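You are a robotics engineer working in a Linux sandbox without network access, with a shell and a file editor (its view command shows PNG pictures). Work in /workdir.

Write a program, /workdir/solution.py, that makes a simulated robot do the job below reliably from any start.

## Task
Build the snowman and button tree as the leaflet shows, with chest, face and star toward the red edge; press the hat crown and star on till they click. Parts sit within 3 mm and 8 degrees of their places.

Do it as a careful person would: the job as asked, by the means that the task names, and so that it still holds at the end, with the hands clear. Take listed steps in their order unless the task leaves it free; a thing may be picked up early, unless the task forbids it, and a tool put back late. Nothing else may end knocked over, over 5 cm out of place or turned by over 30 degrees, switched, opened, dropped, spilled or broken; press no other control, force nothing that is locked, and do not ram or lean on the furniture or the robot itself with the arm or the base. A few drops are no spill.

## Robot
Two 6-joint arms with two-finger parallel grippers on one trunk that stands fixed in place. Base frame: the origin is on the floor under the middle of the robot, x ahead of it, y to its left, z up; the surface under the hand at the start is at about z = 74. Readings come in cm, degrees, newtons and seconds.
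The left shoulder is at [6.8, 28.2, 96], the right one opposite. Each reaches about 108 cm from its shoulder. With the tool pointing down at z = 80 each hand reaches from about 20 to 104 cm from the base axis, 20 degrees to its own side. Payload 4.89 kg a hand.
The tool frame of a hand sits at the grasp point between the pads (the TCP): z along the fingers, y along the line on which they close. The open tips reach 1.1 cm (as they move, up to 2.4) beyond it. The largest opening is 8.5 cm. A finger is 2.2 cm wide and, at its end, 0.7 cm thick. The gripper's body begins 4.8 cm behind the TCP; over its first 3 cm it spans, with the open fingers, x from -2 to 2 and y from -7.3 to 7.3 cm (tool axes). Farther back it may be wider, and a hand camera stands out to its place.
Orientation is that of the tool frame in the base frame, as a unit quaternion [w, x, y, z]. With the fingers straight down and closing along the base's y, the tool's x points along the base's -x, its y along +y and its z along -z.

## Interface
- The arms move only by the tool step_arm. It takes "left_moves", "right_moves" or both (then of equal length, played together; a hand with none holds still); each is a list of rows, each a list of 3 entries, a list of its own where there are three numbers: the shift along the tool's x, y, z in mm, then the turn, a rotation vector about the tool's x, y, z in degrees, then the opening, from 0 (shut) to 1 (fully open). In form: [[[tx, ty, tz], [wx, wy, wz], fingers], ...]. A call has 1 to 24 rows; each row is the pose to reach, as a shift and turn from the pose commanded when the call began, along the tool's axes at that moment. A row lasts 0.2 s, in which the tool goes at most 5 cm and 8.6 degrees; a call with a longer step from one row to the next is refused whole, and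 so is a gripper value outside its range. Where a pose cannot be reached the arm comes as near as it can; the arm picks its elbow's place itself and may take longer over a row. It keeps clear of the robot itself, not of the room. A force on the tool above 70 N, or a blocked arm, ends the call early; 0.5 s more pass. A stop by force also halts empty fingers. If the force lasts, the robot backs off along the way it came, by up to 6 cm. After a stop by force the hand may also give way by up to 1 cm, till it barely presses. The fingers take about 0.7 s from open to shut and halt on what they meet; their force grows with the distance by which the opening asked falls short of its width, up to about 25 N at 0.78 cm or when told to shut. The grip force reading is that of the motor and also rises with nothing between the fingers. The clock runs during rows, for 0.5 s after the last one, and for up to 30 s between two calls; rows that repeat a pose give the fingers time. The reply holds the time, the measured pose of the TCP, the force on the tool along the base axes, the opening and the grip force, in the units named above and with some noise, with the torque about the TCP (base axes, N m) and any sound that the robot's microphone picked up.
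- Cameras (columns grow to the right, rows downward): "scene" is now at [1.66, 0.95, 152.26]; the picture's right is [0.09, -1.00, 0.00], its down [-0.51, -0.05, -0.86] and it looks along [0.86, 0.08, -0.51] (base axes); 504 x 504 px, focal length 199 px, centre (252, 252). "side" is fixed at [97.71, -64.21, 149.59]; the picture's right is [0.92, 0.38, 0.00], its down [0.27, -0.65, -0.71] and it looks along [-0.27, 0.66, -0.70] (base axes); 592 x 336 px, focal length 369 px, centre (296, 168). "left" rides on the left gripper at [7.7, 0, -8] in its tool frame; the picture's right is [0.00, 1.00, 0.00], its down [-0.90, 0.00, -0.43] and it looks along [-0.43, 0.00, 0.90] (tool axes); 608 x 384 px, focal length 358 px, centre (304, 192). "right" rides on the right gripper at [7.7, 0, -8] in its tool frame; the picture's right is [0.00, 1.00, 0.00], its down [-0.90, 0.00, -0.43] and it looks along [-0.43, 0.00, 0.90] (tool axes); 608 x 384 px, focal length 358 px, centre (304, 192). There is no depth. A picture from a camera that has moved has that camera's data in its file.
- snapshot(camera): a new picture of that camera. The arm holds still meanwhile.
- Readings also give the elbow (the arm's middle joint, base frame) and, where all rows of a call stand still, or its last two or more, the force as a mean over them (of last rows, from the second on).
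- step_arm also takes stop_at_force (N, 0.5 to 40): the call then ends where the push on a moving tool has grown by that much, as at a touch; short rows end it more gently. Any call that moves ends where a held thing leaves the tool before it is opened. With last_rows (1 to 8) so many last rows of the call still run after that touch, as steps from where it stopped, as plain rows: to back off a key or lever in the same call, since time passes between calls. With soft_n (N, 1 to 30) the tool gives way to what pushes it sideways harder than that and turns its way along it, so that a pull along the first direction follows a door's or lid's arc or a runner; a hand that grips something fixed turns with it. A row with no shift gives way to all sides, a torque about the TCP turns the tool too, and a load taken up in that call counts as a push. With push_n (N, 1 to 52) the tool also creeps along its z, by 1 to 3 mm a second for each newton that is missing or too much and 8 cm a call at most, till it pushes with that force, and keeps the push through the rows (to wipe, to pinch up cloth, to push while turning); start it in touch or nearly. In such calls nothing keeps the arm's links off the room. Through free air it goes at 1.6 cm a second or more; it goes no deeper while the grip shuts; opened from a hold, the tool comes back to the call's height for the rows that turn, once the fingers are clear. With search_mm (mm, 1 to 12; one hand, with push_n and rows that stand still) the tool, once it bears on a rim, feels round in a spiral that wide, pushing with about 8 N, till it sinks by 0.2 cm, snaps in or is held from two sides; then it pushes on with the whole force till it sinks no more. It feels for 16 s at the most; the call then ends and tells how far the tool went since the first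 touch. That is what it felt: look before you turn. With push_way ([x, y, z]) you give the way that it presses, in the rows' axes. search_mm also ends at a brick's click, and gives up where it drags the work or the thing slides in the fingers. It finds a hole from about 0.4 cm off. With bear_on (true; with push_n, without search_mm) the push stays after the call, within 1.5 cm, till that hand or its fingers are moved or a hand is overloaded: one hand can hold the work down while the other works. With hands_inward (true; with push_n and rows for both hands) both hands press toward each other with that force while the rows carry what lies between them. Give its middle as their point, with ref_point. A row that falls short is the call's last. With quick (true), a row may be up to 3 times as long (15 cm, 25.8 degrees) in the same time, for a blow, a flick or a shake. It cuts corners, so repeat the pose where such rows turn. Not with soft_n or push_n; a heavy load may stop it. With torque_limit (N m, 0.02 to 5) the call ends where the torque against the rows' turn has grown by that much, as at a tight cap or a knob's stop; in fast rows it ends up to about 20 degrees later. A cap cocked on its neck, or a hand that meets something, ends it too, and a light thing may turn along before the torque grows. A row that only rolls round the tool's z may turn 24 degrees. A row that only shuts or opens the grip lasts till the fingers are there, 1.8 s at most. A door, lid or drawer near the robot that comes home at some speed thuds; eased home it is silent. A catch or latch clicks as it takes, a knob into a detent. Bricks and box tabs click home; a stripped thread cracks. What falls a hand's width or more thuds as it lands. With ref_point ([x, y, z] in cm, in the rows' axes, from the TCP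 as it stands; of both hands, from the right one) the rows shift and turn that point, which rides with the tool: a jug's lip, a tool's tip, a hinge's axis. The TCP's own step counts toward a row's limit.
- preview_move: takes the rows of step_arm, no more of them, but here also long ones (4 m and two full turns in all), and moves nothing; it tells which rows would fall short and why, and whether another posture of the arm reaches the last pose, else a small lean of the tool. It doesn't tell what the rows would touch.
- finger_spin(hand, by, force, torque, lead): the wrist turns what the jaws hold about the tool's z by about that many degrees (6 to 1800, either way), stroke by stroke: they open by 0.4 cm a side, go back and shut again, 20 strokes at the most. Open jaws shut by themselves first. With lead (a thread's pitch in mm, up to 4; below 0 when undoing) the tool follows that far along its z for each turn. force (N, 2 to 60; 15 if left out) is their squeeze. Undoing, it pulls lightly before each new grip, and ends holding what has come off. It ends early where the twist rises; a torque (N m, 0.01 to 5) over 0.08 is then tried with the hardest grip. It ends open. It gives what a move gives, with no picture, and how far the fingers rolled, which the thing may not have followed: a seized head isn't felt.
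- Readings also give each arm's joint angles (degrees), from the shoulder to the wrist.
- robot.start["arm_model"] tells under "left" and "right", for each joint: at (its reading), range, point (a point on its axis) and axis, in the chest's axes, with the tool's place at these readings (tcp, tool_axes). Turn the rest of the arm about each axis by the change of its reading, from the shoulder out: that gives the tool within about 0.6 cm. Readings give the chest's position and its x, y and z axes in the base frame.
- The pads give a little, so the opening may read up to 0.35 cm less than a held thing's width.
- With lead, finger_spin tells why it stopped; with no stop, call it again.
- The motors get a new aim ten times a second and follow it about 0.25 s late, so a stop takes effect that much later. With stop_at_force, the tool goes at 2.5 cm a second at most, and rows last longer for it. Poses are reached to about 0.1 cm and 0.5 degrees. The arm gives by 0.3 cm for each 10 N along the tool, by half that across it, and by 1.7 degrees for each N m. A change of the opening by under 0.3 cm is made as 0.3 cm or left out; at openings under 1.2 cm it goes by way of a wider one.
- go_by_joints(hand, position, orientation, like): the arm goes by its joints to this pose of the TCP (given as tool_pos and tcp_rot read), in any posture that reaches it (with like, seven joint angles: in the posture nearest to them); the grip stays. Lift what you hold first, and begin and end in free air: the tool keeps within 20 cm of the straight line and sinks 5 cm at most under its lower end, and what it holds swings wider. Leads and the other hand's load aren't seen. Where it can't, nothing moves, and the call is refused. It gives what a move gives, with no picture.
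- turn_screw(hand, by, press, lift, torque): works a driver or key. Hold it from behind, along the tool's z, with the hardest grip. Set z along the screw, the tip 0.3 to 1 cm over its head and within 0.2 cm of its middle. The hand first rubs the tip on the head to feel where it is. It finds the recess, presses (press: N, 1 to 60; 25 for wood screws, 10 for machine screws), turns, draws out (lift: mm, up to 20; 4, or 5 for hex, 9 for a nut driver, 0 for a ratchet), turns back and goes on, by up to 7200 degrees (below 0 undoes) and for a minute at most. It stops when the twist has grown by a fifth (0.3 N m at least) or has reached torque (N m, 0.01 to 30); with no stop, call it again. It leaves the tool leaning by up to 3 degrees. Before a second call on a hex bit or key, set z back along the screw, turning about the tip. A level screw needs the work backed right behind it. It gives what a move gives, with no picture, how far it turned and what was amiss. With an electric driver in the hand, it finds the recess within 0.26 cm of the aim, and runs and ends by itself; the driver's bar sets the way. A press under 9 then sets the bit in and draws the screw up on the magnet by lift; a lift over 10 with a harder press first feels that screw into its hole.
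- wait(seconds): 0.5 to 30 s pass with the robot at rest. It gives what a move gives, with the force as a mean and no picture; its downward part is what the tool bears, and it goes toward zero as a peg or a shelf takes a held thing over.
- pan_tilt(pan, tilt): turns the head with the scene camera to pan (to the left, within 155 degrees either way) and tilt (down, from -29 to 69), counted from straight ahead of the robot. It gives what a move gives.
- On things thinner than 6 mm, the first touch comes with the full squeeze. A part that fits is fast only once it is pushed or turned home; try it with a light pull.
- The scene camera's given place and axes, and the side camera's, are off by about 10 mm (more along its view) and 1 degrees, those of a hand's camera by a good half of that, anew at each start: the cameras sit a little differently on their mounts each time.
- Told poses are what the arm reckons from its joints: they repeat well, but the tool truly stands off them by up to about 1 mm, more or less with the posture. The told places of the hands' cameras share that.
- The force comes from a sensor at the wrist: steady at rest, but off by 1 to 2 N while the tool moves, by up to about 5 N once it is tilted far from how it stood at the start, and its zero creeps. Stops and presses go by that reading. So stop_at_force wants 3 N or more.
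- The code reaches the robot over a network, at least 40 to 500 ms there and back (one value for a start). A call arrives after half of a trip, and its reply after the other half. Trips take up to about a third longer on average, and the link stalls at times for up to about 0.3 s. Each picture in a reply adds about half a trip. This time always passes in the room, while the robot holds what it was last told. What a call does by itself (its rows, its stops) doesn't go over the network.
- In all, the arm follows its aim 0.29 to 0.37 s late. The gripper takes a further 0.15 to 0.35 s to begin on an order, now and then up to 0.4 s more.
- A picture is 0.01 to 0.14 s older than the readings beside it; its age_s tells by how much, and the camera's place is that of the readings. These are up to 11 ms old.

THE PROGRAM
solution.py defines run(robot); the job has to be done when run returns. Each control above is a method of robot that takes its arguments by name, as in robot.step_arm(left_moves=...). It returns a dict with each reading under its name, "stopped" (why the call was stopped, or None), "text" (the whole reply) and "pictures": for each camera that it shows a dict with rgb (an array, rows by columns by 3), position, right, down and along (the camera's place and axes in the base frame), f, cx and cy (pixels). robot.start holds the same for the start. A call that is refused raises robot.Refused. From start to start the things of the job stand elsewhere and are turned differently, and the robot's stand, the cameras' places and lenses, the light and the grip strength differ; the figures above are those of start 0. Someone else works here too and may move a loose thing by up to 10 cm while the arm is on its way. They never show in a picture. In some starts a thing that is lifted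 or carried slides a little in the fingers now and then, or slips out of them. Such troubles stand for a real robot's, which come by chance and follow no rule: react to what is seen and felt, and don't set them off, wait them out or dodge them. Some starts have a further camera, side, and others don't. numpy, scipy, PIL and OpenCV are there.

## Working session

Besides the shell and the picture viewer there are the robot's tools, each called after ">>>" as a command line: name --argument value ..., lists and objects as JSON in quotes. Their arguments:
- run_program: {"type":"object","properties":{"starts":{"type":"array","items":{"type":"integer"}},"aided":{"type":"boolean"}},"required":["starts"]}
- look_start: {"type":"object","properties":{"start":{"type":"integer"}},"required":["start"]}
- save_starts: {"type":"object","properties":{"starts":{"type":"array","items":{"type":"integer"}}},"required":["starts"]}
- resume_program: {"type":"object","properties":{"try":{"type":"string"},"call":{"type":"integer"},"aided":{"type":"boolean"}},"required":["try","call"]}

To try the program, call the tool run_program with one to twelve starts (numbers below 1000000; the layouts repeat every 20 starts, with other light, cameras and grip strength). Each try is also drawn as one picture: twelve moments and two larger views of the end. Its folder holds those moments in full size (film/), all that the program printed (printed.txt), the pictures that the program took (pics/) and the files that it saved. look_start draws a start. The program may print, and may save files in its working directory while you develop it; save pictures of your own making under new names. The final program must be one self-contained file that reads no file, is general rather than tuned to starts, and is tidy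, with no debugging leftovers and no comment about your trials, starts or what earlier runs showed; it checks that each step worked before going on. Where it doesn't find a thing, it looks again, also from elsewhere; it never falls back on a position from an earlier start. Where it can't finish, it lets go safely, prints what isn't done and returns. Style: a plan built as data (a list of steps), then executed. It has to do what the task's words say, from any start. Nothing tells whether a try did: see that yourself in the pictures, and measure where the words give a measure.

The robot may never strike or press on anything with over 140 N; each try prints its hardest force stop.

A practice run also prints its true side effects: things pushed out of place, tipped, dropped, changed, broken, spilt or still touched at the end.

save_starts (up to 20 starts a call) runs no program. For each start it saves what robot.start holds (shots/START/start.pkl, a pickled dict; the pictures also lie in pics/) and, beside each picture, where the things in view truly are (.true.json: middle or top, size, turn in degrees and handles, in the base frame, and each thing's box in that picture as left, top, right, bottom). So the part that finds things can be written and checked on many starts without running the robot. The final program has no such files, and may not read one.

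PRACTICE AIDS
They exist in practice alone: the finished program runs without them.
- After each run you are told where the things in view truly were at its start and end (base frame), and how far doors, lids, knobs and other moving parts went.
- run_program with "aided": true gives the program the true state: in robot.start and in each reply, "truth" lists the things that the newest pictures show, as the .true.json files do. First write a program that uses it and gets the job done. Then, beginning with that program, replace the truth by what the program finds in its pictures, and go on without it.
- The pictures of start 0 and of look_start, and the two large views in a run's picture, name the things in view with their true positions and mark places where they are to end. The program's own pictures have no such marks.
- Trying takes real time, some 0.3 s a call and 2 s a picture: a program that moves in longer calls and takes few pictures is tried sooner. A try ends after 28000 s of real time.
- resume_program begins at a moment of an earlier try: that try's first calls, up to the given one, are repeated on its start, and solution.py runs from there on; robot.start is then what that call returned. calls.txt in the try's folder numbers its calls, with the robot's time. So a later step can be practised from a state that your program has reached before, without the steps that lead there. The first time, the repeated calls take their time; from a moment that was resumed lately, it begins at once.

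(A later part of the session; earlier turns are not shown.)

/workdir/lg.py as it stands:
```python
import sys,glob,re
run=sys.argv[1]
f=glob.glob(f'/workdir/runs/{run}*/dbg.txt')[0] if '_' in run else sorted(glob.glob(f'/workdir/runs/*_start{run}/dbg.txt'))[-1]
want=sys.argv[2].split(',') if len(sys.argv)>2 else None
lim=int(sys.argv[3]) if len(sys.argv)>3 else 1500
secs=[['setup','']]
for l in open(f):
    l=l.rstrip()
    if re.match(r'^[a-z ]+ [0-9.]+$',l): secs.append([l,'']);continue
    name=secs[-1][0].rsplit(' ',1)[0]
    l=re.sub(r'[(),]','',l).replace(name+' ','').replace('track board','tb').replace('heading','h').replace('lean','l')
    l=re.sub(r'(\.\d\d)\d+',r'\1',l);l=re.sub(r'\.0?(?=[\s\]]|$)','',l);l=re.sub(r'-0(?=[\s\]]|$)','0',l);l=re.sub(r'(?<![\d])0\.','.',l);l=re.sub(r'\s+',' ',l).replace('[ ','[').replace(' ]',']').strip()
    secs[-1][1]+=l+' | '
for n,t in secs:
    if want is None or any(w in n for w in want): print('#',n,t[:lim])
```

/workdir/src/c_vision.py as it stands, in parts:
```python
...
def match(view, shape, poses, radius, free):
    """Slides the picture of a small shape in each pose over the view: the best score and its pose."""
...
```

```bash
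cd /workdir; for s in 209 217; do python lg.py $s star 1900; done; cat > st.py <<'EOF'
import sys,glob,re
for f in sorted(sum([glob.glob(f'/workdir/runs/{r}*/dbg.txt') for r in sys.argv[1:]],[])):
    part='';o=[]
    for l in open(f):
        if re.match(r'^[a-z ]+ [0-9.]+$',l): part=''.join(w[:3] for w in l.split()[:-1] if w!='button')
        n=[float(x) for x in re.findall(r'-?\d+\.?\d*',l)]
        if l.startswith('   down True') and n[0]>.36: o.append(f'{part}:catch{n[0]:.1f}/{n[1]:.1f}')
        if l.startswith('   down False') and abs(n[2])+abs(n[3])>1.6: o.append(f'{part}:side{n[2]:.1f},{n[3]:.1f}')
        if l.startswith('   verify') and (n[0]<.7 or abs(n[4])>.4): o.append(f'{part}:ver{n[0]}z{n[4]}')
        if l.startswith('   pregrip') and n[0]<.7: o.append(f'{part}:pre{n[0]}')
        if l.startswith('   sight') and n[0]<.75: o.append(f'{part}:sight{n[0]}')
        if l.startswith('   tip') and (n[0]<.75 or abs(n[2])+abs(n[3])>.1): o.append(f'{part}:tip{n[0]}({n[2]},{n[3]})')
        if l.startswith('   in hand') and (n[0]<.7 or abs(n[2])>.25 or abs(n[12])>.35 or abs(n[14])>5): o.append(f'{part}:hand{n[0]}/{n[8]} x{n[2]} z{n[12]} p{n[14]}')
        if l.startswith('   press'): o.append(f'{part}:press{n[0]:.0f}')
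        if l.startswith('   stopped') or l.startswith('   make room'): o.append(part+':'+l.strip()[:70])
        if 'heard' in l and 'snap' not in l: o.append(part+':'+l.strip()[:40])
    print(f.split('/')[-2][4:],' '.join(o))
EOF
python st.py 014
```

```text
# star 634.5 sight .9 [72.17 -29.99 75.3] 81.9 88.5 [-.2 .05 .06] | take right cost 1.6 h -8 l 31 4 5.6 | pregrip .95 103 [.06 .03 .05] | gap 3.99 [.1 1 -1] | put down [58.4 -30 74.5] -30 0 0 | sight .73 [58.8 -29.7 74.49] 152.8 0 [.35 .27 0] | take right cost .1 h -207 l 33 1.1 2.7 | pregrip .87 59 [-.02 0 0] | gap 1.2 [-2.4 .9 .8] | in hand .68 22 [.2 -.01 0 0 0 -.73] 1 18 [.25 0 -.25 0 1.13 .02] | tb .98 109 [-.06 .03 .06] | tip .78 9 [0 -.01] | place h -170 l 33 short 0 cost 0 | down True left .45 of 1.4 [.03 -.41 .5] lag [0 .01] | feel [-.02 -.1 3.1] | down True left .46 of 1.4 [.06 -.21 .9] lag [0 .01] | feel [.24 -.35 3.7] | down False left .44 of 1.4 [-.46 .28 7.1] lag [0 .01] | star: the stuck .4 cm above its place; trying again | in hand .83 18 [.07 0 -.01 0 0 -.91] 1 18 [.07 0 -.25 0 .77 .06] | tb .99 107 [.02 0 -.06] | tip .56 9 [.01 -.01] | place h -169 l 33 short 0 cost 0 | down True left 1.08 of 1.4 [-.11 -.59 0] lag [.05 -.01] | feel [-.47 -.32 .6] | down False left .4 of 1.4 [.32 -.47 6.7] lag [.05 -.01] | star: the stuck .4 cm above its place; trying again | put down [58.4 -25.5 74.5] 150 0 0 | sight .73 [58.48 -25.42 74.49] 153.5 0 [.08 .04 0] | take right cost 2.1 h -206 l 33 1.1 2.7 | pregrip .91 57 [-.02 .01 0] | gap 1.2 [-3 .3 .7] | in hand 1 20 [.14 0 0 0 0 .13] 1 20 [.13 0 0 0 .19 -.35] | tb .99 115 [.03 .01 -.14] | tip .78 9 [.05 -.01] | place h -171 l 33 short 0 cost 0 | down True left .67 of 1.4 [1.14 .83 -1.1] lag [-.01 .03] | feel [3.33 .59 .2] | down False left .23 of 1.4 [.87 .37 3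] lag [-.01 .03] | press 12 False .21 [-3.7 .2 11.6] | press 20 False .2 [-4.3 -.6 16.6] | heard: snap t 759.5 call 403 | press 28 False .1 [-4.5 -1.1 19.7] | tb .98 221 [.07 .02 .01] | verify .94 34 [.01 -.01 .04 0 0 -.78] | The snowman and the tree are built | 
# star 563.4 sight .84 [81.82 -27.12 74.93] -4.3 93.3 [-.02 0 .03] | take right cost 2.4 h 86 l 47 4 4.8 | pregrip .88 105 [-.05 .05 .06] | gap 4 [1.4 .2 .5] | put down [59.4 -24.7 75.4] -30 95 0 | sight .89 [59.43 -24.71 75.47] -28.3 94.4 [.06 -.07 .11] | take right cost .3 h -118 l 44 4 5.6 | pregrip .88 115 [-.03 -.05 -.09] | gap 4 [-.9 .5 2.3] | put down [58.1 -25.4 74.4] 60 0 0 | sight .7 [58.09 -25.35 74.44] 59.5 0 [-.03 .07 0] | take right cost .1 h 59 l 33 1.1 2.7 | pregrip .85 61 [.01 .03 0] | gap 1.21 [1.1 -.2 .3] | in hand .52 52 [.21 -.27 0 0 0 -1.88] .58 48 [.19 -.2 -.38 0 .81 -1.88] | tb 1 104 [-.04 -.07 .06] | tip .9 10 [0 -.03] | place h -179 l 33 short 0 cost 0 | down True left .4 of 1.4 [.01 .3 1.1] lag [0 0] | feel [.12 .7 3.5] | down False left .37 of 1.4 [-1.58 .74 5.2] lag [0 0] | star: the stuck .4 cm above its place; trying again | in hand .59 22 [.23 0 0 0 0 .64] .98 27 [.19 .04 -.35 0 1.74 .76] | tb 1 104 [0 -.03 -.04] | tip .8 10 [0 -.02] | place h -179 l 33 short 0 cost 0 | down True left .43 of 1.4 [-.2 -.2 1.8] lag [.05 .03] | feel [-.21 -.4 4] | down True left .45 of 1.4 [0 -.1 1.6] lag [.05 .03] | feel [-.3 .21 4] | down False left .39 of 1.4 [.61 .49 7.2] lag [.05 .03] | star: the stuck .4 cm above its place; trying again | put down [58.1 -17.9 74.4] 150 0 0 | sight .84 [58.15 -17.89 74.44] 150.2 0 [.03 .04 0] | take right cost 0 h -210 l 33 1.1 2.7 | pregrip .87 62 [-.05 0 0] | gap 1.21 [.6 -.1 1.5] | in hand .63 27 [.18 .01 0 0 0 -.85] .85 27 [.15 .02 -.3 0 1.33 -.23] | tb 1 103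 [-.03 -.01 .13] | tip .8 10 [-.01 -.02] | place h -177 l 33 short 0 cost 0 | down True left .39 of 1.4 [.9 .06 .6] lag [.04 -.09] | feel [1.28 1.85 3.5] | down False left .38 of 1.4 [.74 .87 5.7] lag [.04 -.09] | star: the stuck .4 cm above its place; trying again | in hand .55 26 [0 .02 0 0 0 1.73] .66 47 [-.01 -.23 -.35 0 .02 -1.48] | tb .99 100 [.03 -.05 .18] | tip .9 
start209 tru:catch11.8/12.4 gif:hand0.61/0.65 x-0.03 z-0.24 p-0.6 gif:hand0.62/0.62 x0.0 z-0.17 p0.3 gif:catch1.3/1.3 gif:side0.6,-1.5 sno:catch13.6/14.1 sno:side-2.4,-1.8 sca:catch6.5/7.1 hatban:pre0.04 hatban:sight0.0 hatban:sight0.0 hatcro:tip0.73(0.02,-0.05) hatcro:catch0.7/1.3 hatcro:press12 widgre:pre0.62 widtea:hand0.62/1.0 x0.11 z0.28 p-0.85 largre:sight0.71 largre:pre0.6 lartea:tip0.7(-0.01,0.01) medgre:pre0.65 medgre:catch5.4/5.8 medgre:side-0.2,2.1 medtea:sight0.72 medtea:tip0.67(0.05,0.0) sta:sight0.73 sta:hand0.68/1.0 x0.2 z-0.25 p1.13 sta:catch0.5/1.4 sta:catch0.5/1.4 sta:tip0.56(0.01,-0.01) sta:catch1.1/1.4 sta:sight0.73 sta:catch0.7/1.4 sta:press12 sta:press20 sta:press28
start211 gif:hand0.65/0.63 x0.0 z-0.09 p1.08 gif:side0.1,1.6 sno:hand0.64/0.64 x0.09 z-1.1 p1.12 che:hand0.85/0.87 x0.01 z0.19 p6.54 che:tip0.0(0.0,0.0) hatban:side2.0,1.4 hatcro:press12 widtea:tip0.7(0.03,-0.0) lartea:tip0.6(0.02,0.0) medtea:tip0.7(-0.0,0.01) smatea:pre0.65 smatea:side1.4,-0.6 sta:sight0.59 sta:sight0.72 sta:pre0.69 sta:tip0.0(0.0,0.0) sta:press12 sta:press20 sta:ver0.87z0.54
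start214 gif:hand0.68/0.75 x0.1 z-0.18 p1.94 gif:hand0.69/0.62 x0.0 z-0.14 p0.9 che:hand0.82/0.85 x-0.03 z0.17 p5.22 hea:side2.1,-1.2 hatcro:side-0.5,-1.3 hatcro:press12 largre:sight0.53 largre:pre0.63 medgre:pre0.65 medtea:pre0.67 medtea:side1.2,-1.8 smatea:pre0.6 sta:tip0.0(0.0,0.0) sta:press12 sta:press20
start217 gif:hand0.65/0.68 x0.04 z0.0 p-1.29 gif:hand0.67/0.66 x-0.0 z0.05 p-1.41 gif:side2.0,-0.1 sno:sight0.68 hatcro:press12 widgre:hand0.67/1.0 x-0.03 z0.23 p-0.65 widtea:pre0.57 largre:side0.7,1.8 medtea:sight0.61 smatea:pre0.66 sta:sight0.7 sta:hand0.52/0.58 x0.21 z-0.38 p0.81 sta:catch0.4/1.4 sta:side-1.6,0.7 sta:hand0.59/0.98 x0.23 z-0.35 p1.74 sta:catch0.4/1.4 sta:catch0.5/1.4 sta:hand0.63/0.85 x0.18 z-0.3 p1.33 sta:catch0.4/1.4 sta:side0.7,0.9 sta:hand0.55/0.66 x0.0 z-0.35 p0.02 sta:catch0.4/1.4 sta:catch0.8/1.4 sta:press12 sta:press20 sta:press28
```

View /workdir/runs/014_start211/film.png

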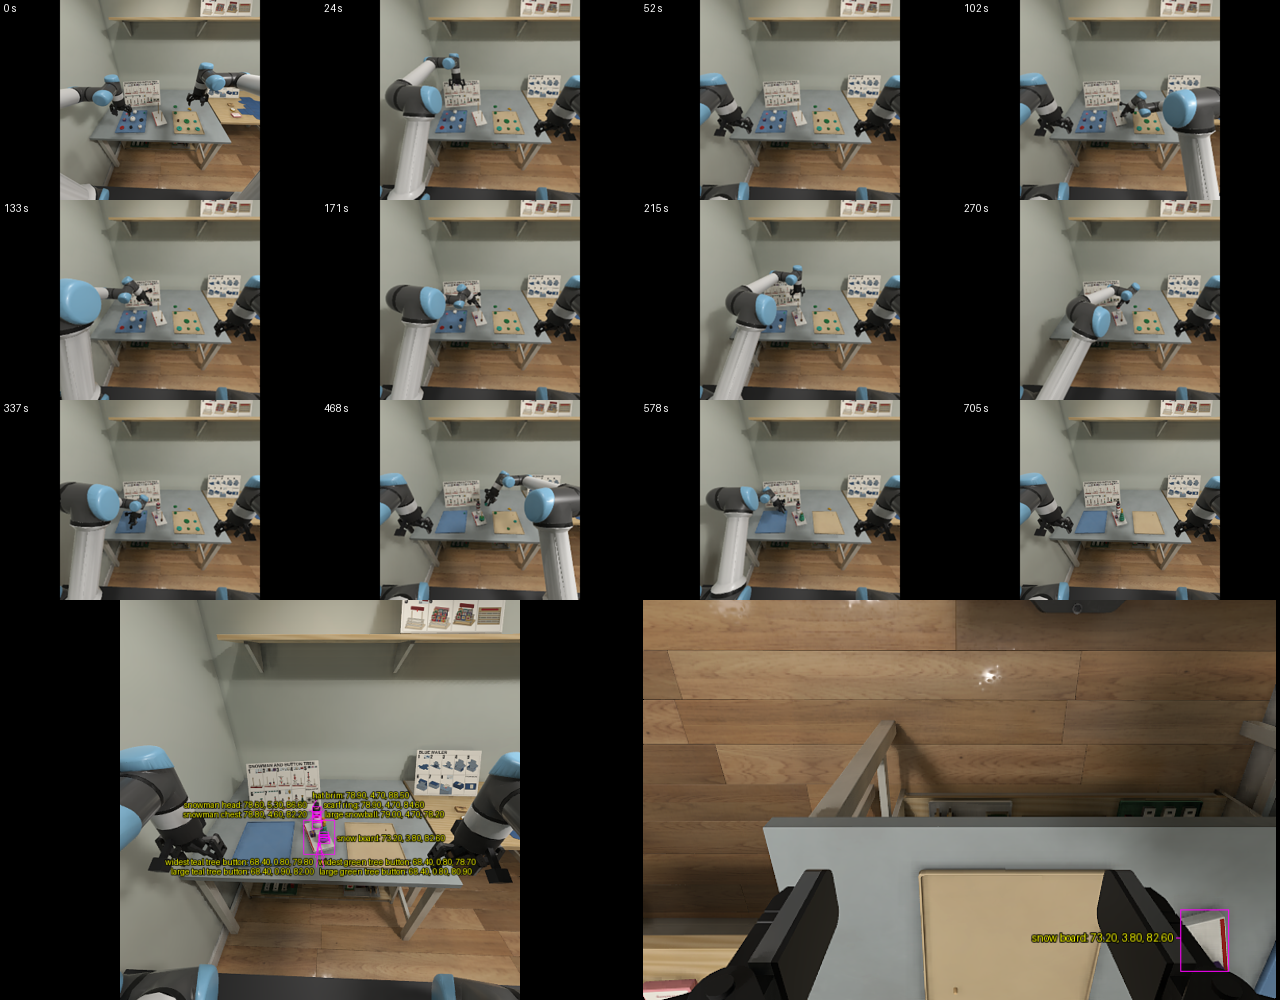

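```bash
cd /workdir && wc -l src/*.py dbg.py && cat mk.sh && cat src/g_job.py
```

```text
   77 src/a_geo.py
  198 src/b_things.py
  271 src/c_vision.py
  110 src/d_arm.py
  165 src/e_scene.py
  194 src/f_plan.py
  507 src/g_job.py
   31 dbg.py
 1553 total
cd /workdir; cat src/*.py dbg.py > solution.py; python -c "import ast;ast.parse(open('solution.py').read())"

# ---------------------------------------------------------------- the job

Step = namedtuple("Step", "part post clicks", defaults=[False])
PLAN = [
    Step("trunk", "short rod"), Step("gift", "square peg"),
    Step("snowball", "long rod"), Step("chest", "long rod"),
    Step("scarf", "long rod"), Step("head", "long rod"),
    Step("hat brim", "long rod"), Step("hat band", "long rod"), Step("hat crown", "long rod", clicks=True),
    Step("widest green button", "short rod"), Step("widest teal button", "short rod"),
    Step("large green button", "short rod"), Step("large teal button", "short rod"),
    Step("medium green button", "short rod"), Step("medium teal button", "short rod"),
    Step("small green button", "short rod"), Step("small teal button", "short rod"),
    Step("star", "short rod", clicks=True),
]
TABLE_HEIGHT = 74.0
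# Where the hands look to get an overview: x, and y toward the hand's own side.
OVERVIEW = [(72, 12), (88, 24), (72, 32), (53, 27), (56, 0)]
CLOSER_LOOKS = [(48, 12), (50, 38), (68, 40), (68, 14), (86, 8), (86, 38), (100, 20)]
# Views of the board that show how a camera sits on its hand: heading toward the own side, lean, distance.
CALIBRATION_VIEWS = [(0, -12, 34), (70, 20, 29), (110, -5, 33), (150, 35, 29)]


class Impasse(Exception):
    """The job cannot go on."""


class Setback(Impasse):
    """Something went wrong that another try may put right."""


def seat_of(step):
    """Where a part belongs, in the board's frame."""
    below = [other for other in PLAN[:PLAN.index(step)] if other.post == step.post]
    post = POSTS[step.post]
    return shift(post.x, post.y, BOARD_TOP + sum(PARTS[other.part].height for other in below))


def may_fall(step):
    return 0.0 if step.clicks else 0.4 if step.post == "square peg" else 3.0


def heading_of(tool):
    """Where the hand's body leans to."""
    return yaw_of(tool @ turn(Z, 90)) - 90 + 180 * (tool[2, 0] < 0)


class Builder:
    def __init__(self, robot):
        self.robot = robot
        self.arms = [Arm(robot, "right"), Arm(robot, "left")]
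        self.scene = Scene(TABLE_HEIGHT)
        self.held, self.grip = None, None
        self.spoilt = []

    # ------------------------------------------------------------ moving and looking

    def load(self):
        """Points on the held part, in the tool frame."""
        if not self.held:
            return np.zeros((0, 3))
        return apply(inv(self.grip.tool), np.vstack([piece.points for piece in PARTS[self.held].shape]))

    def lost_grip(self):
        return bool(self.held) and self.arm.gap < min(0.5 * self.grip.width, 0.8)

    def check(self, stopped):
        """Raises a setback if the held part is gone or the move was stopped."""
        DEBUG and stopped and print('   stopped:', stopped[:90], self.arm.pose[:3, 3], self.arm.force, self.arm.gap)
        if self.lost_grip():
            name, self.held = self.held, None
            raise Setback(f"the {name} slipped out of the fingers")
        if stopped:
            raise Setback(f"the {self.arm.side} arm {stopped.split(';')[0]}")

    def use(self, arm):
        if arm is not self.arm:
            self.travel(parking(self.arm))
            self.arm = arm

    def travel(self, goal):
        gap = self.grip.width if self.held else self.arm.opening
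        path = plan_path(self.scene, self.arm, goal, gap, self.load())
        if path is None:
            raise Setback(f"the {self.arm.side} arm has no free way")
        start, stopped = self.arm.aim, self.arm.follow(path)
        if stopped and not self.lost_grip():
            DEBUG and print('   blocked at', self.arm.pose[:3, 3], self.arm.joints(self.arm.pose).round())
            self.retrace([start] + path)
        self.check(stopped)

    def retrace(self, path):
        """Backs off along a path on which the arm was stopped, and keeps it farther from the wall if that was near."""
        arm = self.arm
        leftmost = arm.links(arm.joints(arm.pose))[1][1, 3] + LINK_RADIUS
        if leftmost > self.scene.left_bound - 3:
            self.scene.left_bound = leftmost - 3
        reached = np.argmin([distance + angle / 2 for distance, angle in (apart(arm.pose, pose) for pose in path)])
        for pose in path[max(reached - 2, 0):reached][::-1]:
            arm.slide(pose)

    def rise(self, height):
        self.check(self.arm.slide(shift(z=height) @ self.arm.aim))

    def snap(self, tag=""):
        view = View(self.robot.snapshot(camera=self.arm.side)["pictures"][self.arm.side], self.arm)
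        DEBUG and DEBUG.snap(tag, view, self)
        return view

    def look_at(self, target, distance, heading, lean, level=0.0, tag=""):
        """A list with one view of the target, empty if the hand can get none."""
        if not self.held:
            self.arm.opening = FULL_GAP
        tool = plan_view(self.scene, self.arm, np.array(target, float), distance, heading, lean, level, self.load())
        if tool is None:
            return []
        self.travel(tool)
        return [self.snap(tag)]

    def look_over(self, spots, distance, heading, lean):
        """Views of spots of the table on the side of the hand in use."""
        side, table = -self.arm.sign, self.scene.table
        level = 0 if "leaflet" in self.scene.poses else table + 30
        return [view for x, y in spots
                for view in self.look_at((x, y * side, table), distance, heading * side, lean, level, "survey")]

    # ------------------------------------------------------------ finding things

    def get_ready(self):
        """Finds the board, the trays and the leaflet, measures the cameras' mounts, then finds the parts."""
        scene, views = self.scene, []
        for self.arm in self.arms:
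            self.rise(max(scene.table + 32 - self.arm.aim[2, 3], 0.5))
        for arm in self.arms:
            self.use(arm)
            views += self.look_over(OVERVIEW, 42, 0, 15)
        for name in FURNISHINGS:
            scene.find_furnishing(name, views)
        for arm in self.arms[::-1]:
            if len(scene.poses) < len(FURNISHINGS):
                self.use(arm)
                views += self.look_over(CLOSER_LOOKS[:5], 42, 90, 20)
                for name in [name for name in FURNISHINGS if name not in scene.poses]:
                    scene.find_furnishing(name, views)
        if "board" not in scene.poses:
            raise Setback("the board is nowhere to be seen")
        if "blue tray" in scene.poses:
            scene.left_bound = max(scene.poses["blue tray"][1, 3] + TRAY_TO_BOUND, LEFT_BOUND)
        boards = [self.calibrate(arm, views) for arm in sorted(self.arms, key=lambda arm: arm is not self.arm)]
        scene.table = np.mean([pose[2, 3] for pose in boards])
        scene.poses["board"] = boards[-1]
        for name, pose in scene.poses.items():
            pose[2, 3] = scene.table
            scene.track(name, views)
        scene.find_parts(list(PARTS), views)

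    def calibrate(self, arm, earlier):
        """Fits the camera's mount to views of the board from several sides. Gives the board's pose."""
        self.use(arm)
        scene = self.scene
        for attempt in range(3):
            views = [view for view in earlier if view.arm is arm and attempt == 0]
            for heading, lean, distance in CALIBRATION_VIEWS:
                views += self.look_at(apply(scene.poses["board"], (0, 0, 5)), distance,
                                      -arm.sign * (heading - 25 * attempt), lean, scene.table + 21, "board")
            found = fit(views, scene.shape("board"), scene.poses["board"], [2, 2, 0.1, 0, 0, 5],
                        reaches=(16, 12, 8, 6, 4, 3, 2, 2), mount_play=[0.7, 0.7, 1.2, 0.7, 0.7, 0.7])
            DEBUG and print('   mount', arm.side, six_of(arm.mount).round(2), round(found.support, 2), found.points, found.pose[:3, 3].round(2), yaw_of(found.pose).round(1))
            if found.support > 0.82:
                for view in earlier:
                    view.uncover()
                return found.pose
            arm.mount = np.eye(4)
            scene.find_furnishing("board", views[-2:])
        raise Setback(f"the {arm.side} camera does not agree with itself about the board")

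    def search(self, name, near):
        """Looks for a part near a point first, then all over the table, and renews what else shows."""
        scene = self.scene
        sides = sorted(self.arms, key=lambda arm: near[1] * arm.sign - 8 * (arm is self.arm))
        rounds = [(sides[0], [(near[0], -near[1] * sides[0].sign)], 38, 120, 25)]
        rounds += [(arm, OVERVIEW, 42, 0, 15) for arm in sides]
        rounds += [(arm, [spot], 32, 100, 20) for arm in sides for spot in CLOSER_LOOKS]
        for arm, *how in rounds:
            self.use(arm)
            views = self.look_over(*how)
            for other in FURNISHINGS:
                if views and other != "leaflet" and scene.track(other, views) is False:
                    scene.find_furnishing(other, views)
            if name in scene.find_parts([part for part in PARTS if part not in scene.built], views):
                return
        raise Impasse(f"the {name} is nowhere to be seen")

    def inspect(self, name, heading):
        """Measures a loose part from close by. Tells whether it lay where it was believed to be."""
        scene = self.scene
        centre = middle_of(name, scene.poses[name])
        for turned, lean in ((0, 33), (60, 12)):
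            for view in self.look_at(centre, 19, heading + turned, lean, tag="look " + name):
                sure, pose = scene.sight(name, view, centre, 2.5, view.free)
                DEBUG and print('   sight', name, round(sure, 2), pose[:3, 3].round(2), yaw_of(pose).round(1), tilt_of(pose).round(1), (middle_of(name, pose) - centre).round(2))
                if sure > 0.7:
                    scene.poses[name] = scene.face_front(name, [view], pose)
                    return norm(middle_of(name, pose) - centre) < 1.2
        return False

    # ------------------------------------------------------------ taking and putting

    def goals(self, step):
        yaws = np.arange(0, 360, PARTS[step.part].period or 10)
        return self.scene.poses["board"] @ seat_of(step) @ turn(Z, yaws)

    def picks(self, name):
        picks = plan_picks(self.scene, self.arms, name, self.scene.poses[name], self.spoilt)
        return sorted((pick._replace(cost=pick.cost + 0.4 * (pick.arm is not self.arm)) for pick in picks),
                      key=lambda pick: pick.cost)

    def choose(self, name, goals, fall, aside_only):
        """How to take the part, and where to put it down first if that grip cannot bring it to a goal."""
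        picks = self.picks(name)
        pick = plan_transfer(self.scene, name, picks if aside_only else firm(picks), goals, fall)
        return (pick, None) if pick else picks and plan_staging(self.scene, self.arms, name, picks, goals, fall)

    def fetch(self, name, goals, fall, aside_only=False):
        """Ends with the part in a grip that can bring it to one of the goals."""
        scene = self.scene
        for _ in range(7):
            if name not in scene.poses:
                self.search(name, self.arm.pose[:3, 3])
            choice = self.choose(name, goals, fall, aside_only)
            if choice:
                self.use(choice[0].arm)
            if not self.inspect(name, heading_of(choice[0].tool if choice else self.arm.aim)):
                self.search(name, scene.poses[name][:3, 3])
                continue
            choice = self.choose(name, goals, fall, aside_only)
            if not choice:
                if aside_only:
                    break
                self.make_room(name)
            elif choice[0].arm is not self.arm:
                self.use(choice[0].arm)
            else:
                pick, stage = choice
                self.take(name, pick)
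                if stage is None:
                    return
                self.put_down(stage[None])
        raise Setback(f"the {name} could not be taken")

    def make_room(self, name):
        """Moves aside a loose part that keeps the fingers from this one."""
        scene, rated = self.scene, []
        for other in [other for other in PARTS if other in scene.poses and other != name]:
            distance = norm(scene.poses[other][:2, 3] - scene.poses[name][:2, 3])
            if distance < 9 and self.picks(other):
                pose = scene.poses.pop(other)
                rated.append((distance + 10 * (not self.picks(name)), other))
                scene.poses[other] = pose
        if not rated:
            raise Setback(f"no grip reaches the {name}")
        _, other = min(rated)
        DEBUG and print('   make room', rated)
        self.fetch(other, aside(scene, other, scene.poses[other]), 0.3, aside_only=True)
        self.put_down(aside(scene, other, self.arm.pose @ inv(self.grip.tool)))

    def take(self, name, pick):
        arm, scene = self.arm, self.scene
        DEBUG and print('   take', name, arm.side, 'cost', round(pick.cost, 1), 'heading', heading_of(pick.tool).round(), 'lean', np.degrees(np.arcsin(pick.tool[2, 0])).round(), pick.grip.width, pick.opening)
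        arm.opening = pick.opening
        self.travel(shift(z=PARTS[name].height + 1.2) @ pick.tool)
        seen = scene.settle(name, [self.snap("pregrip " + name)], scene.poses[name])
        DEBUG and print('   pregrip', round(seen.support, 2), seen.points, (seen.pose - scene.poses[name])[:3, 3])
        if seen.points > 8 and (seen.support < 0.3 or norm((seen.pose - scene.poses[name])[:2, 3]) > 0.4):
            self.rise(4)
            raise Setback(f"the {name} is no longer under the fingers")
        self.spoilt.append(pick.tool)
        if arm.slide(pick.tool, 0.5, stop_at_force=6):
            short = arm.pose[2, 3] - pick.tool[2, 3]
            self.rise(0.2 if short < 0.2 else 6)
            if short >= 0.2:
                del scene.poses[name]
                raise Setback(f"the fingers met something on their way to the {name}")
        arm.open_to(0)
        if abs(arm.gap - pick.grip.width) > 0.3:
            width = arm.gap
            arm.open_to(pick.opening)
            self.rise(6)
            del scene.poses[name]
            raise Setback(f"the fingers shut to {width:.1f} cm instead of on the {name}")
        in_hand = inv(arm.pose) @ scene.poses.pop(name)
        in_hand[1, 3] -= apply(in_hand, apply(pick.grip.tool, (0, 0, 0)))[1]
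        self.held, self.grip = name, pick.grip._replace(tool=inv(in_hand))
        DEBUG and print('   gap', arm.gap, arm.force)

    def let_go(self, pose):
        """Opens the fingers and lifts them clear; the part is then believed to be at this pose."""
        name, self.held = self.held, None
        self.check(self.arm.open_to(self.grip.width + 1.2))
        self.scene.poses[name] = pose
        self.rise(PARTS[name].height + 1.5)

    def put_down(self, stages):
        """Sets the held part down in one of these resting poses."""
        scene, arm = self.scene, self.arm
        place = plan_place(scene, scene.terrain(0), arm, arm.aim, self.grip, stages, 1.0)
        if place is None:
            raise Setback(f"there is no place to put the {self.held} down")
        DEBUG and print('   put down', place.part[:3, 3].round(1), yaw_of(place.part).round(), tilt_of(place.part).round(), place.short)
        self.travel(shift(z=3) @ place.tool)
        arm.slide(shift(z=0.03) @ place.tool, 0.4, stop_at_force=4)
        self.check(None)
        self.let_go(place.part)

    def measure_grip(self, view):
        """Finds how the held part sits in the fingers."""
        name = self.held
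        believed = view.tool @ inv(self.grip.tool)
        frame = shift(*middle_of(name, believed)) @ turn(Z, heading_of(view.tool))
        found = fit([view], PARTS[name].shape, believed, [0.3, 0.2, 0.03, 0, 0, 4 * bool(PARTS[name].period)], frame, (10, 6, 4, 3), 2)
        loose = fit([view], PARTS[name].shape, believed, [0.5, 0.1, 0.5, 0, 5, 4 * bool(PARTS[name].period)], frame, (14, 10, 6, 4, 3), 2)
        DEBUG and print('   in hand', name, *[(round(f.support, 2), f.points, six_of(inv(frame) @ f.pose @ inv(believed) @ frame).round(2)) for f in (found, loose)])
        if found.support > 0.6:
            self.grip = self.grip._replace(tool=inv(found.pose) @ view.tool)
        covered = np.zeros(view.free.shape, np.uint8)
        for piece in PARTS[name].shape:
            fill(covered, view.project(apply(view.tool @ inv(self.grip.tool), piece.points)), 1)
        view.free &= cv2.dilate(covered, np.ones((11, 11), np.uint8)) == 0

    def plan_down(self, step):
        scene, arm = self.scene, self.arm
        place = plan_place(scene, scene.terrain(0), arm, arm.aim, self.grip, self.goals(step), may_fall(step))
        if place is None:
            raise Setback(f"the {step.part} cannot be placed in this grip")
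        return place

    def aim_at(self, step):
        """Measures the held part and its post in one picture, and plans the way down."""
        scene, arm, post = self.scene, self.arm, POSTS[step.post]
        level = scene.table + TRAVEL_LEVEL
        for attempt in range(3):
            tool = self.plan_down(step).tool
            hovers = [raised(shift(*apply(turn(Z, heading_of(tool)), (back, 0, 0))) @ tool, level) for back in (5, 4, 0)]
            self.travel(next((hover for hover in hovers if np.isfinite(arm.strain(hover))), hovers[-1]))
            view = self.snap("hover " + step.part)
            self.measure_grip(view)
            before = scene.poses["board"]
            if not scene.track("board", [view]):
                self.find_board(heading_of(tool))
            if apart(before, scene.poses["board"])[0] < 1:
                break
        else:
            raise Setback("the board does not stay where it was seen")
        if step.post == "square peg":
            self.travel(shift(z=post.top) @ self.plan_down(step).tool)
            view = self.snap("low " + step.part)
            self.measure_grip(view)
            scene.track("board", [view])
        else:
            tip = scene.poses["board"] @ shift(*post)
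            found = fit([view], ROD_TIP, tip, [0.1, 0.1, 0, 0, 0, 0], reaches=(3, 2, 2))
            DEBUG and print('   tip', round(found.support, 2), found.points, turn(Z, -heading_of(tool))[:2, :2] @ (found.pose - tip)[:2, 3])
            if found.support > 0.7 and found.points >= 6:
                scene.poses["board"] = found.pose @ inv(shift(*post))
        return self.plan_down(step)

    def find_board(self, heading):
        """Finds the board again from wider views."""
        scene = self.scene
        for attempt in range(4):
            views = self.look_at(apply(scene.poses["board"], (0, 0, 4)), 36 + 4 * attempt, heading + 50 * attempt, 20,
                                 scene.table + TRAVEL_LEVEL, "reboard")
            for view in views:
                if self.held:
                    self.measure_grip(view)
                if not scene.track("board", views):
                    scene.find_furnishing("board", views)
                if scene.track("board", views):
                    return
        raise Setback("the board is not where it was")

    def lower(self, tool, depth):
        """Lowers the held part over its post toward this tool pose, giving way where it catches.

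        Gives the pose as corrected by that, and how far above it the hand ended.
        """
        arm = self.arm
        self.travel(shift(z=depth + 1.2) @ tool)
        self.check(arm.rest_at(arm.aim))
        calm, lag = arm.force, ((arm.aim - arm.pose) @ inv(self.grip.tool))[:2, 3]
        tool = shift(*lag) @ tool
        for force in (7, 7, 10, 10, 13):
            stopped = arm.slide(shift(z=0.05) @ tool, 0.5, stop_at_force=force)
            self.check(None)
            left = arm.pose[2, 3] - tool[2, 3]
            DEBUG and print('   down', bool(stopped), 'left', round(left, 2), 'of', round(depth, 2), turn(Z, -heading_of(tool))[:3, :3] @ (arm.force - calm), 'lag', turn(Z, -heading_of(tool))[:2, :2] @ lag)
            if not stopped or left < 0.35 or arm.clicked:
                break
            arm.rest_at(shift(z=left - 0.2) @ tool)
            push = (arm.force - calm)[:2]
            DEBUG and print('   feel', turn(Z, -heading_of(tool))[:3, :3] @ (arm.force - calm))
            tool = shift(*(0.07 * push / max(norm(push), 1))) @ tool
            arm.slide(shift(z=left + 0.5) @ tool)
        return tool, left

    def fit_on(self, step):
        """Lowers the held part over its post, presses it home if it clicks, and lets go."""
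        arm, scene = self.arm, self.scene
        place = self.aim_at(step)
        depth = scene.table + POSTS[step.post].top - place.part[2, 3] - place.short
        DEBUG and print('   place', step.part, 'heading', heading_of(place.tool).round(), 'lean', np.degrees(np.arcsin(place.tool[2, 0])).round(), 'short', round(place.short, 2), 'cost', round(place.cost, 1))
        arm.clicked = False
        tool, left = self.lower(place.tool, depth)
        if left > 0.35 and not arm.clicked:
            DEBUG and self.snap("stuck " + step.part)
            self.check(arm.slide(shift(z=depth + 1.2) @ tool))
            raise Setback(f"the {step.part} stuck {left:.1f} cm above its place")
        if step.clicks:
            self.press(step, tool)
        self.let_go(place.part)
        scene.built[step.part] = inv(scene.poses["board"]) @ scene.poses.pop(step.part)

    def press(self, step, tool):
        """Presses the held part down, harder each time, until it clicks."""
        arm = self.arm
        for force in (12, 20, 28, 38):
            if arm.clicked:
                break
            stopped = arm.slide(shift(z=-force / 30 - 0.1) @ tool, 0.15, stop_at_force=force)
            DEBUG and print('   press', force, bool(stopped), round(arm.pose[2, 3] - tool[2, 3], 2), arm.force)
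            self.check(None)
        if not arm.clicked:
            self.check(arm.slide(shift(z=3) @ tool, 0.5, stop_at_force=5))
            raise Setback(f"the {step.part} did not click")
        arm.slide(shift(z=0.05) @ tool)

    def verify(self, step):
        """Looks whether the part sits in its place; if not, it counts as loose again."""
        scene, name, part = self.scene, step.part, PARTS[step.part]
        heading, misplaced = heading_of(self.arm.aim), None
        for turned, lean in ((0, -5), (70, 5), (-70, 20)):
            for view in self.look_at(middle_of(name, scene.pose(name)), 25, heading + turned, lean, scene.table + 21,
                                     "after " + name):
                if scene.track("board", [view]) is False:
                    self.find_board(heading)
                seat = scene.pose(name)
                for yaw in range(0, max(part.period, 1), 20):
                    found = fit([view], part.shape, seat @ turn(Z, yaw), [0.08, 0.08, 0.5, 0, 0, 8 * bool(part.period)],
                                None, (8, 5, 3, 2), 1.6)
                    *_, high, _, _, twist = six_of(inv(seat) @ found.pose)
                    DEBUG and (yaw == 0 or found.support > 0.7) and print('   verify', name, round(found.support, 2), found.points, six_of(inv(seat) @ found.pose).round(2))
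                    if found.support > 0.5 and abs(high) < 0.6 and abs(wrap(twist, part.period or 360)) < 5:
                        return
                    if found.support > (misplaced.support if misplaced else 0.7):
                        misplaced = found
        if step.clicks:
            print(f"The {name} clicked, but the pictures do not confirm how it sits.")
            return
        del scene.built[name]
        if misplaced:
            scene.poses[name] = misplaced.pose
        raise Setback(f"the {name} does not sit as it should")

    def set_aside(self):
        """Frees the hand, if it holds a part."""
        if self.held:
            self.put_down(aside(self.scene, self.held, self.arm.pose @ inv(self.grip.tool)))

    def build(self, step):
        self.spoilt, refused = [], 0
        for _ in range(10):
            try:
                if self.held and (self.held != step.part or refused >= 2):
                    self.set_aside()
                if not self.held:
                    refused = 0
                    self.fetch(step.part, self.goals(step), may_fall(step))
                self.fit_on(step)
                self.verify(step)
                return
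            except Setback as setback:
                refused += 1
                print(f"{step.part}: {setback}; trying again")
        raise Setback(f"the {step.part} is not in its place")

    def finish(self):
        """Lets go of anything held and takes the hand away."""
        for action in (self.set_aside, lambda: self.travel(parking(self.arm))):
            try:
                action()
            except Setback as setback:
                print("While clearing up:", setback)


def run(robot):
    builder = Builder(robot)
    try:
        builder.get_ready()
        for step in PLAN:
            DEBUG and print(step.part, DEBUG.t)
            builder.build(step)
        print("The snowman and the tree are built.")
    except Impasse as impasse:
        missing = [step.part for step in PLAN if step.part not in builder.scene.built]
        print(f"Stopped because {impasse}. Not in place: {', '.join(missing)}.")
    builder.finish()
```

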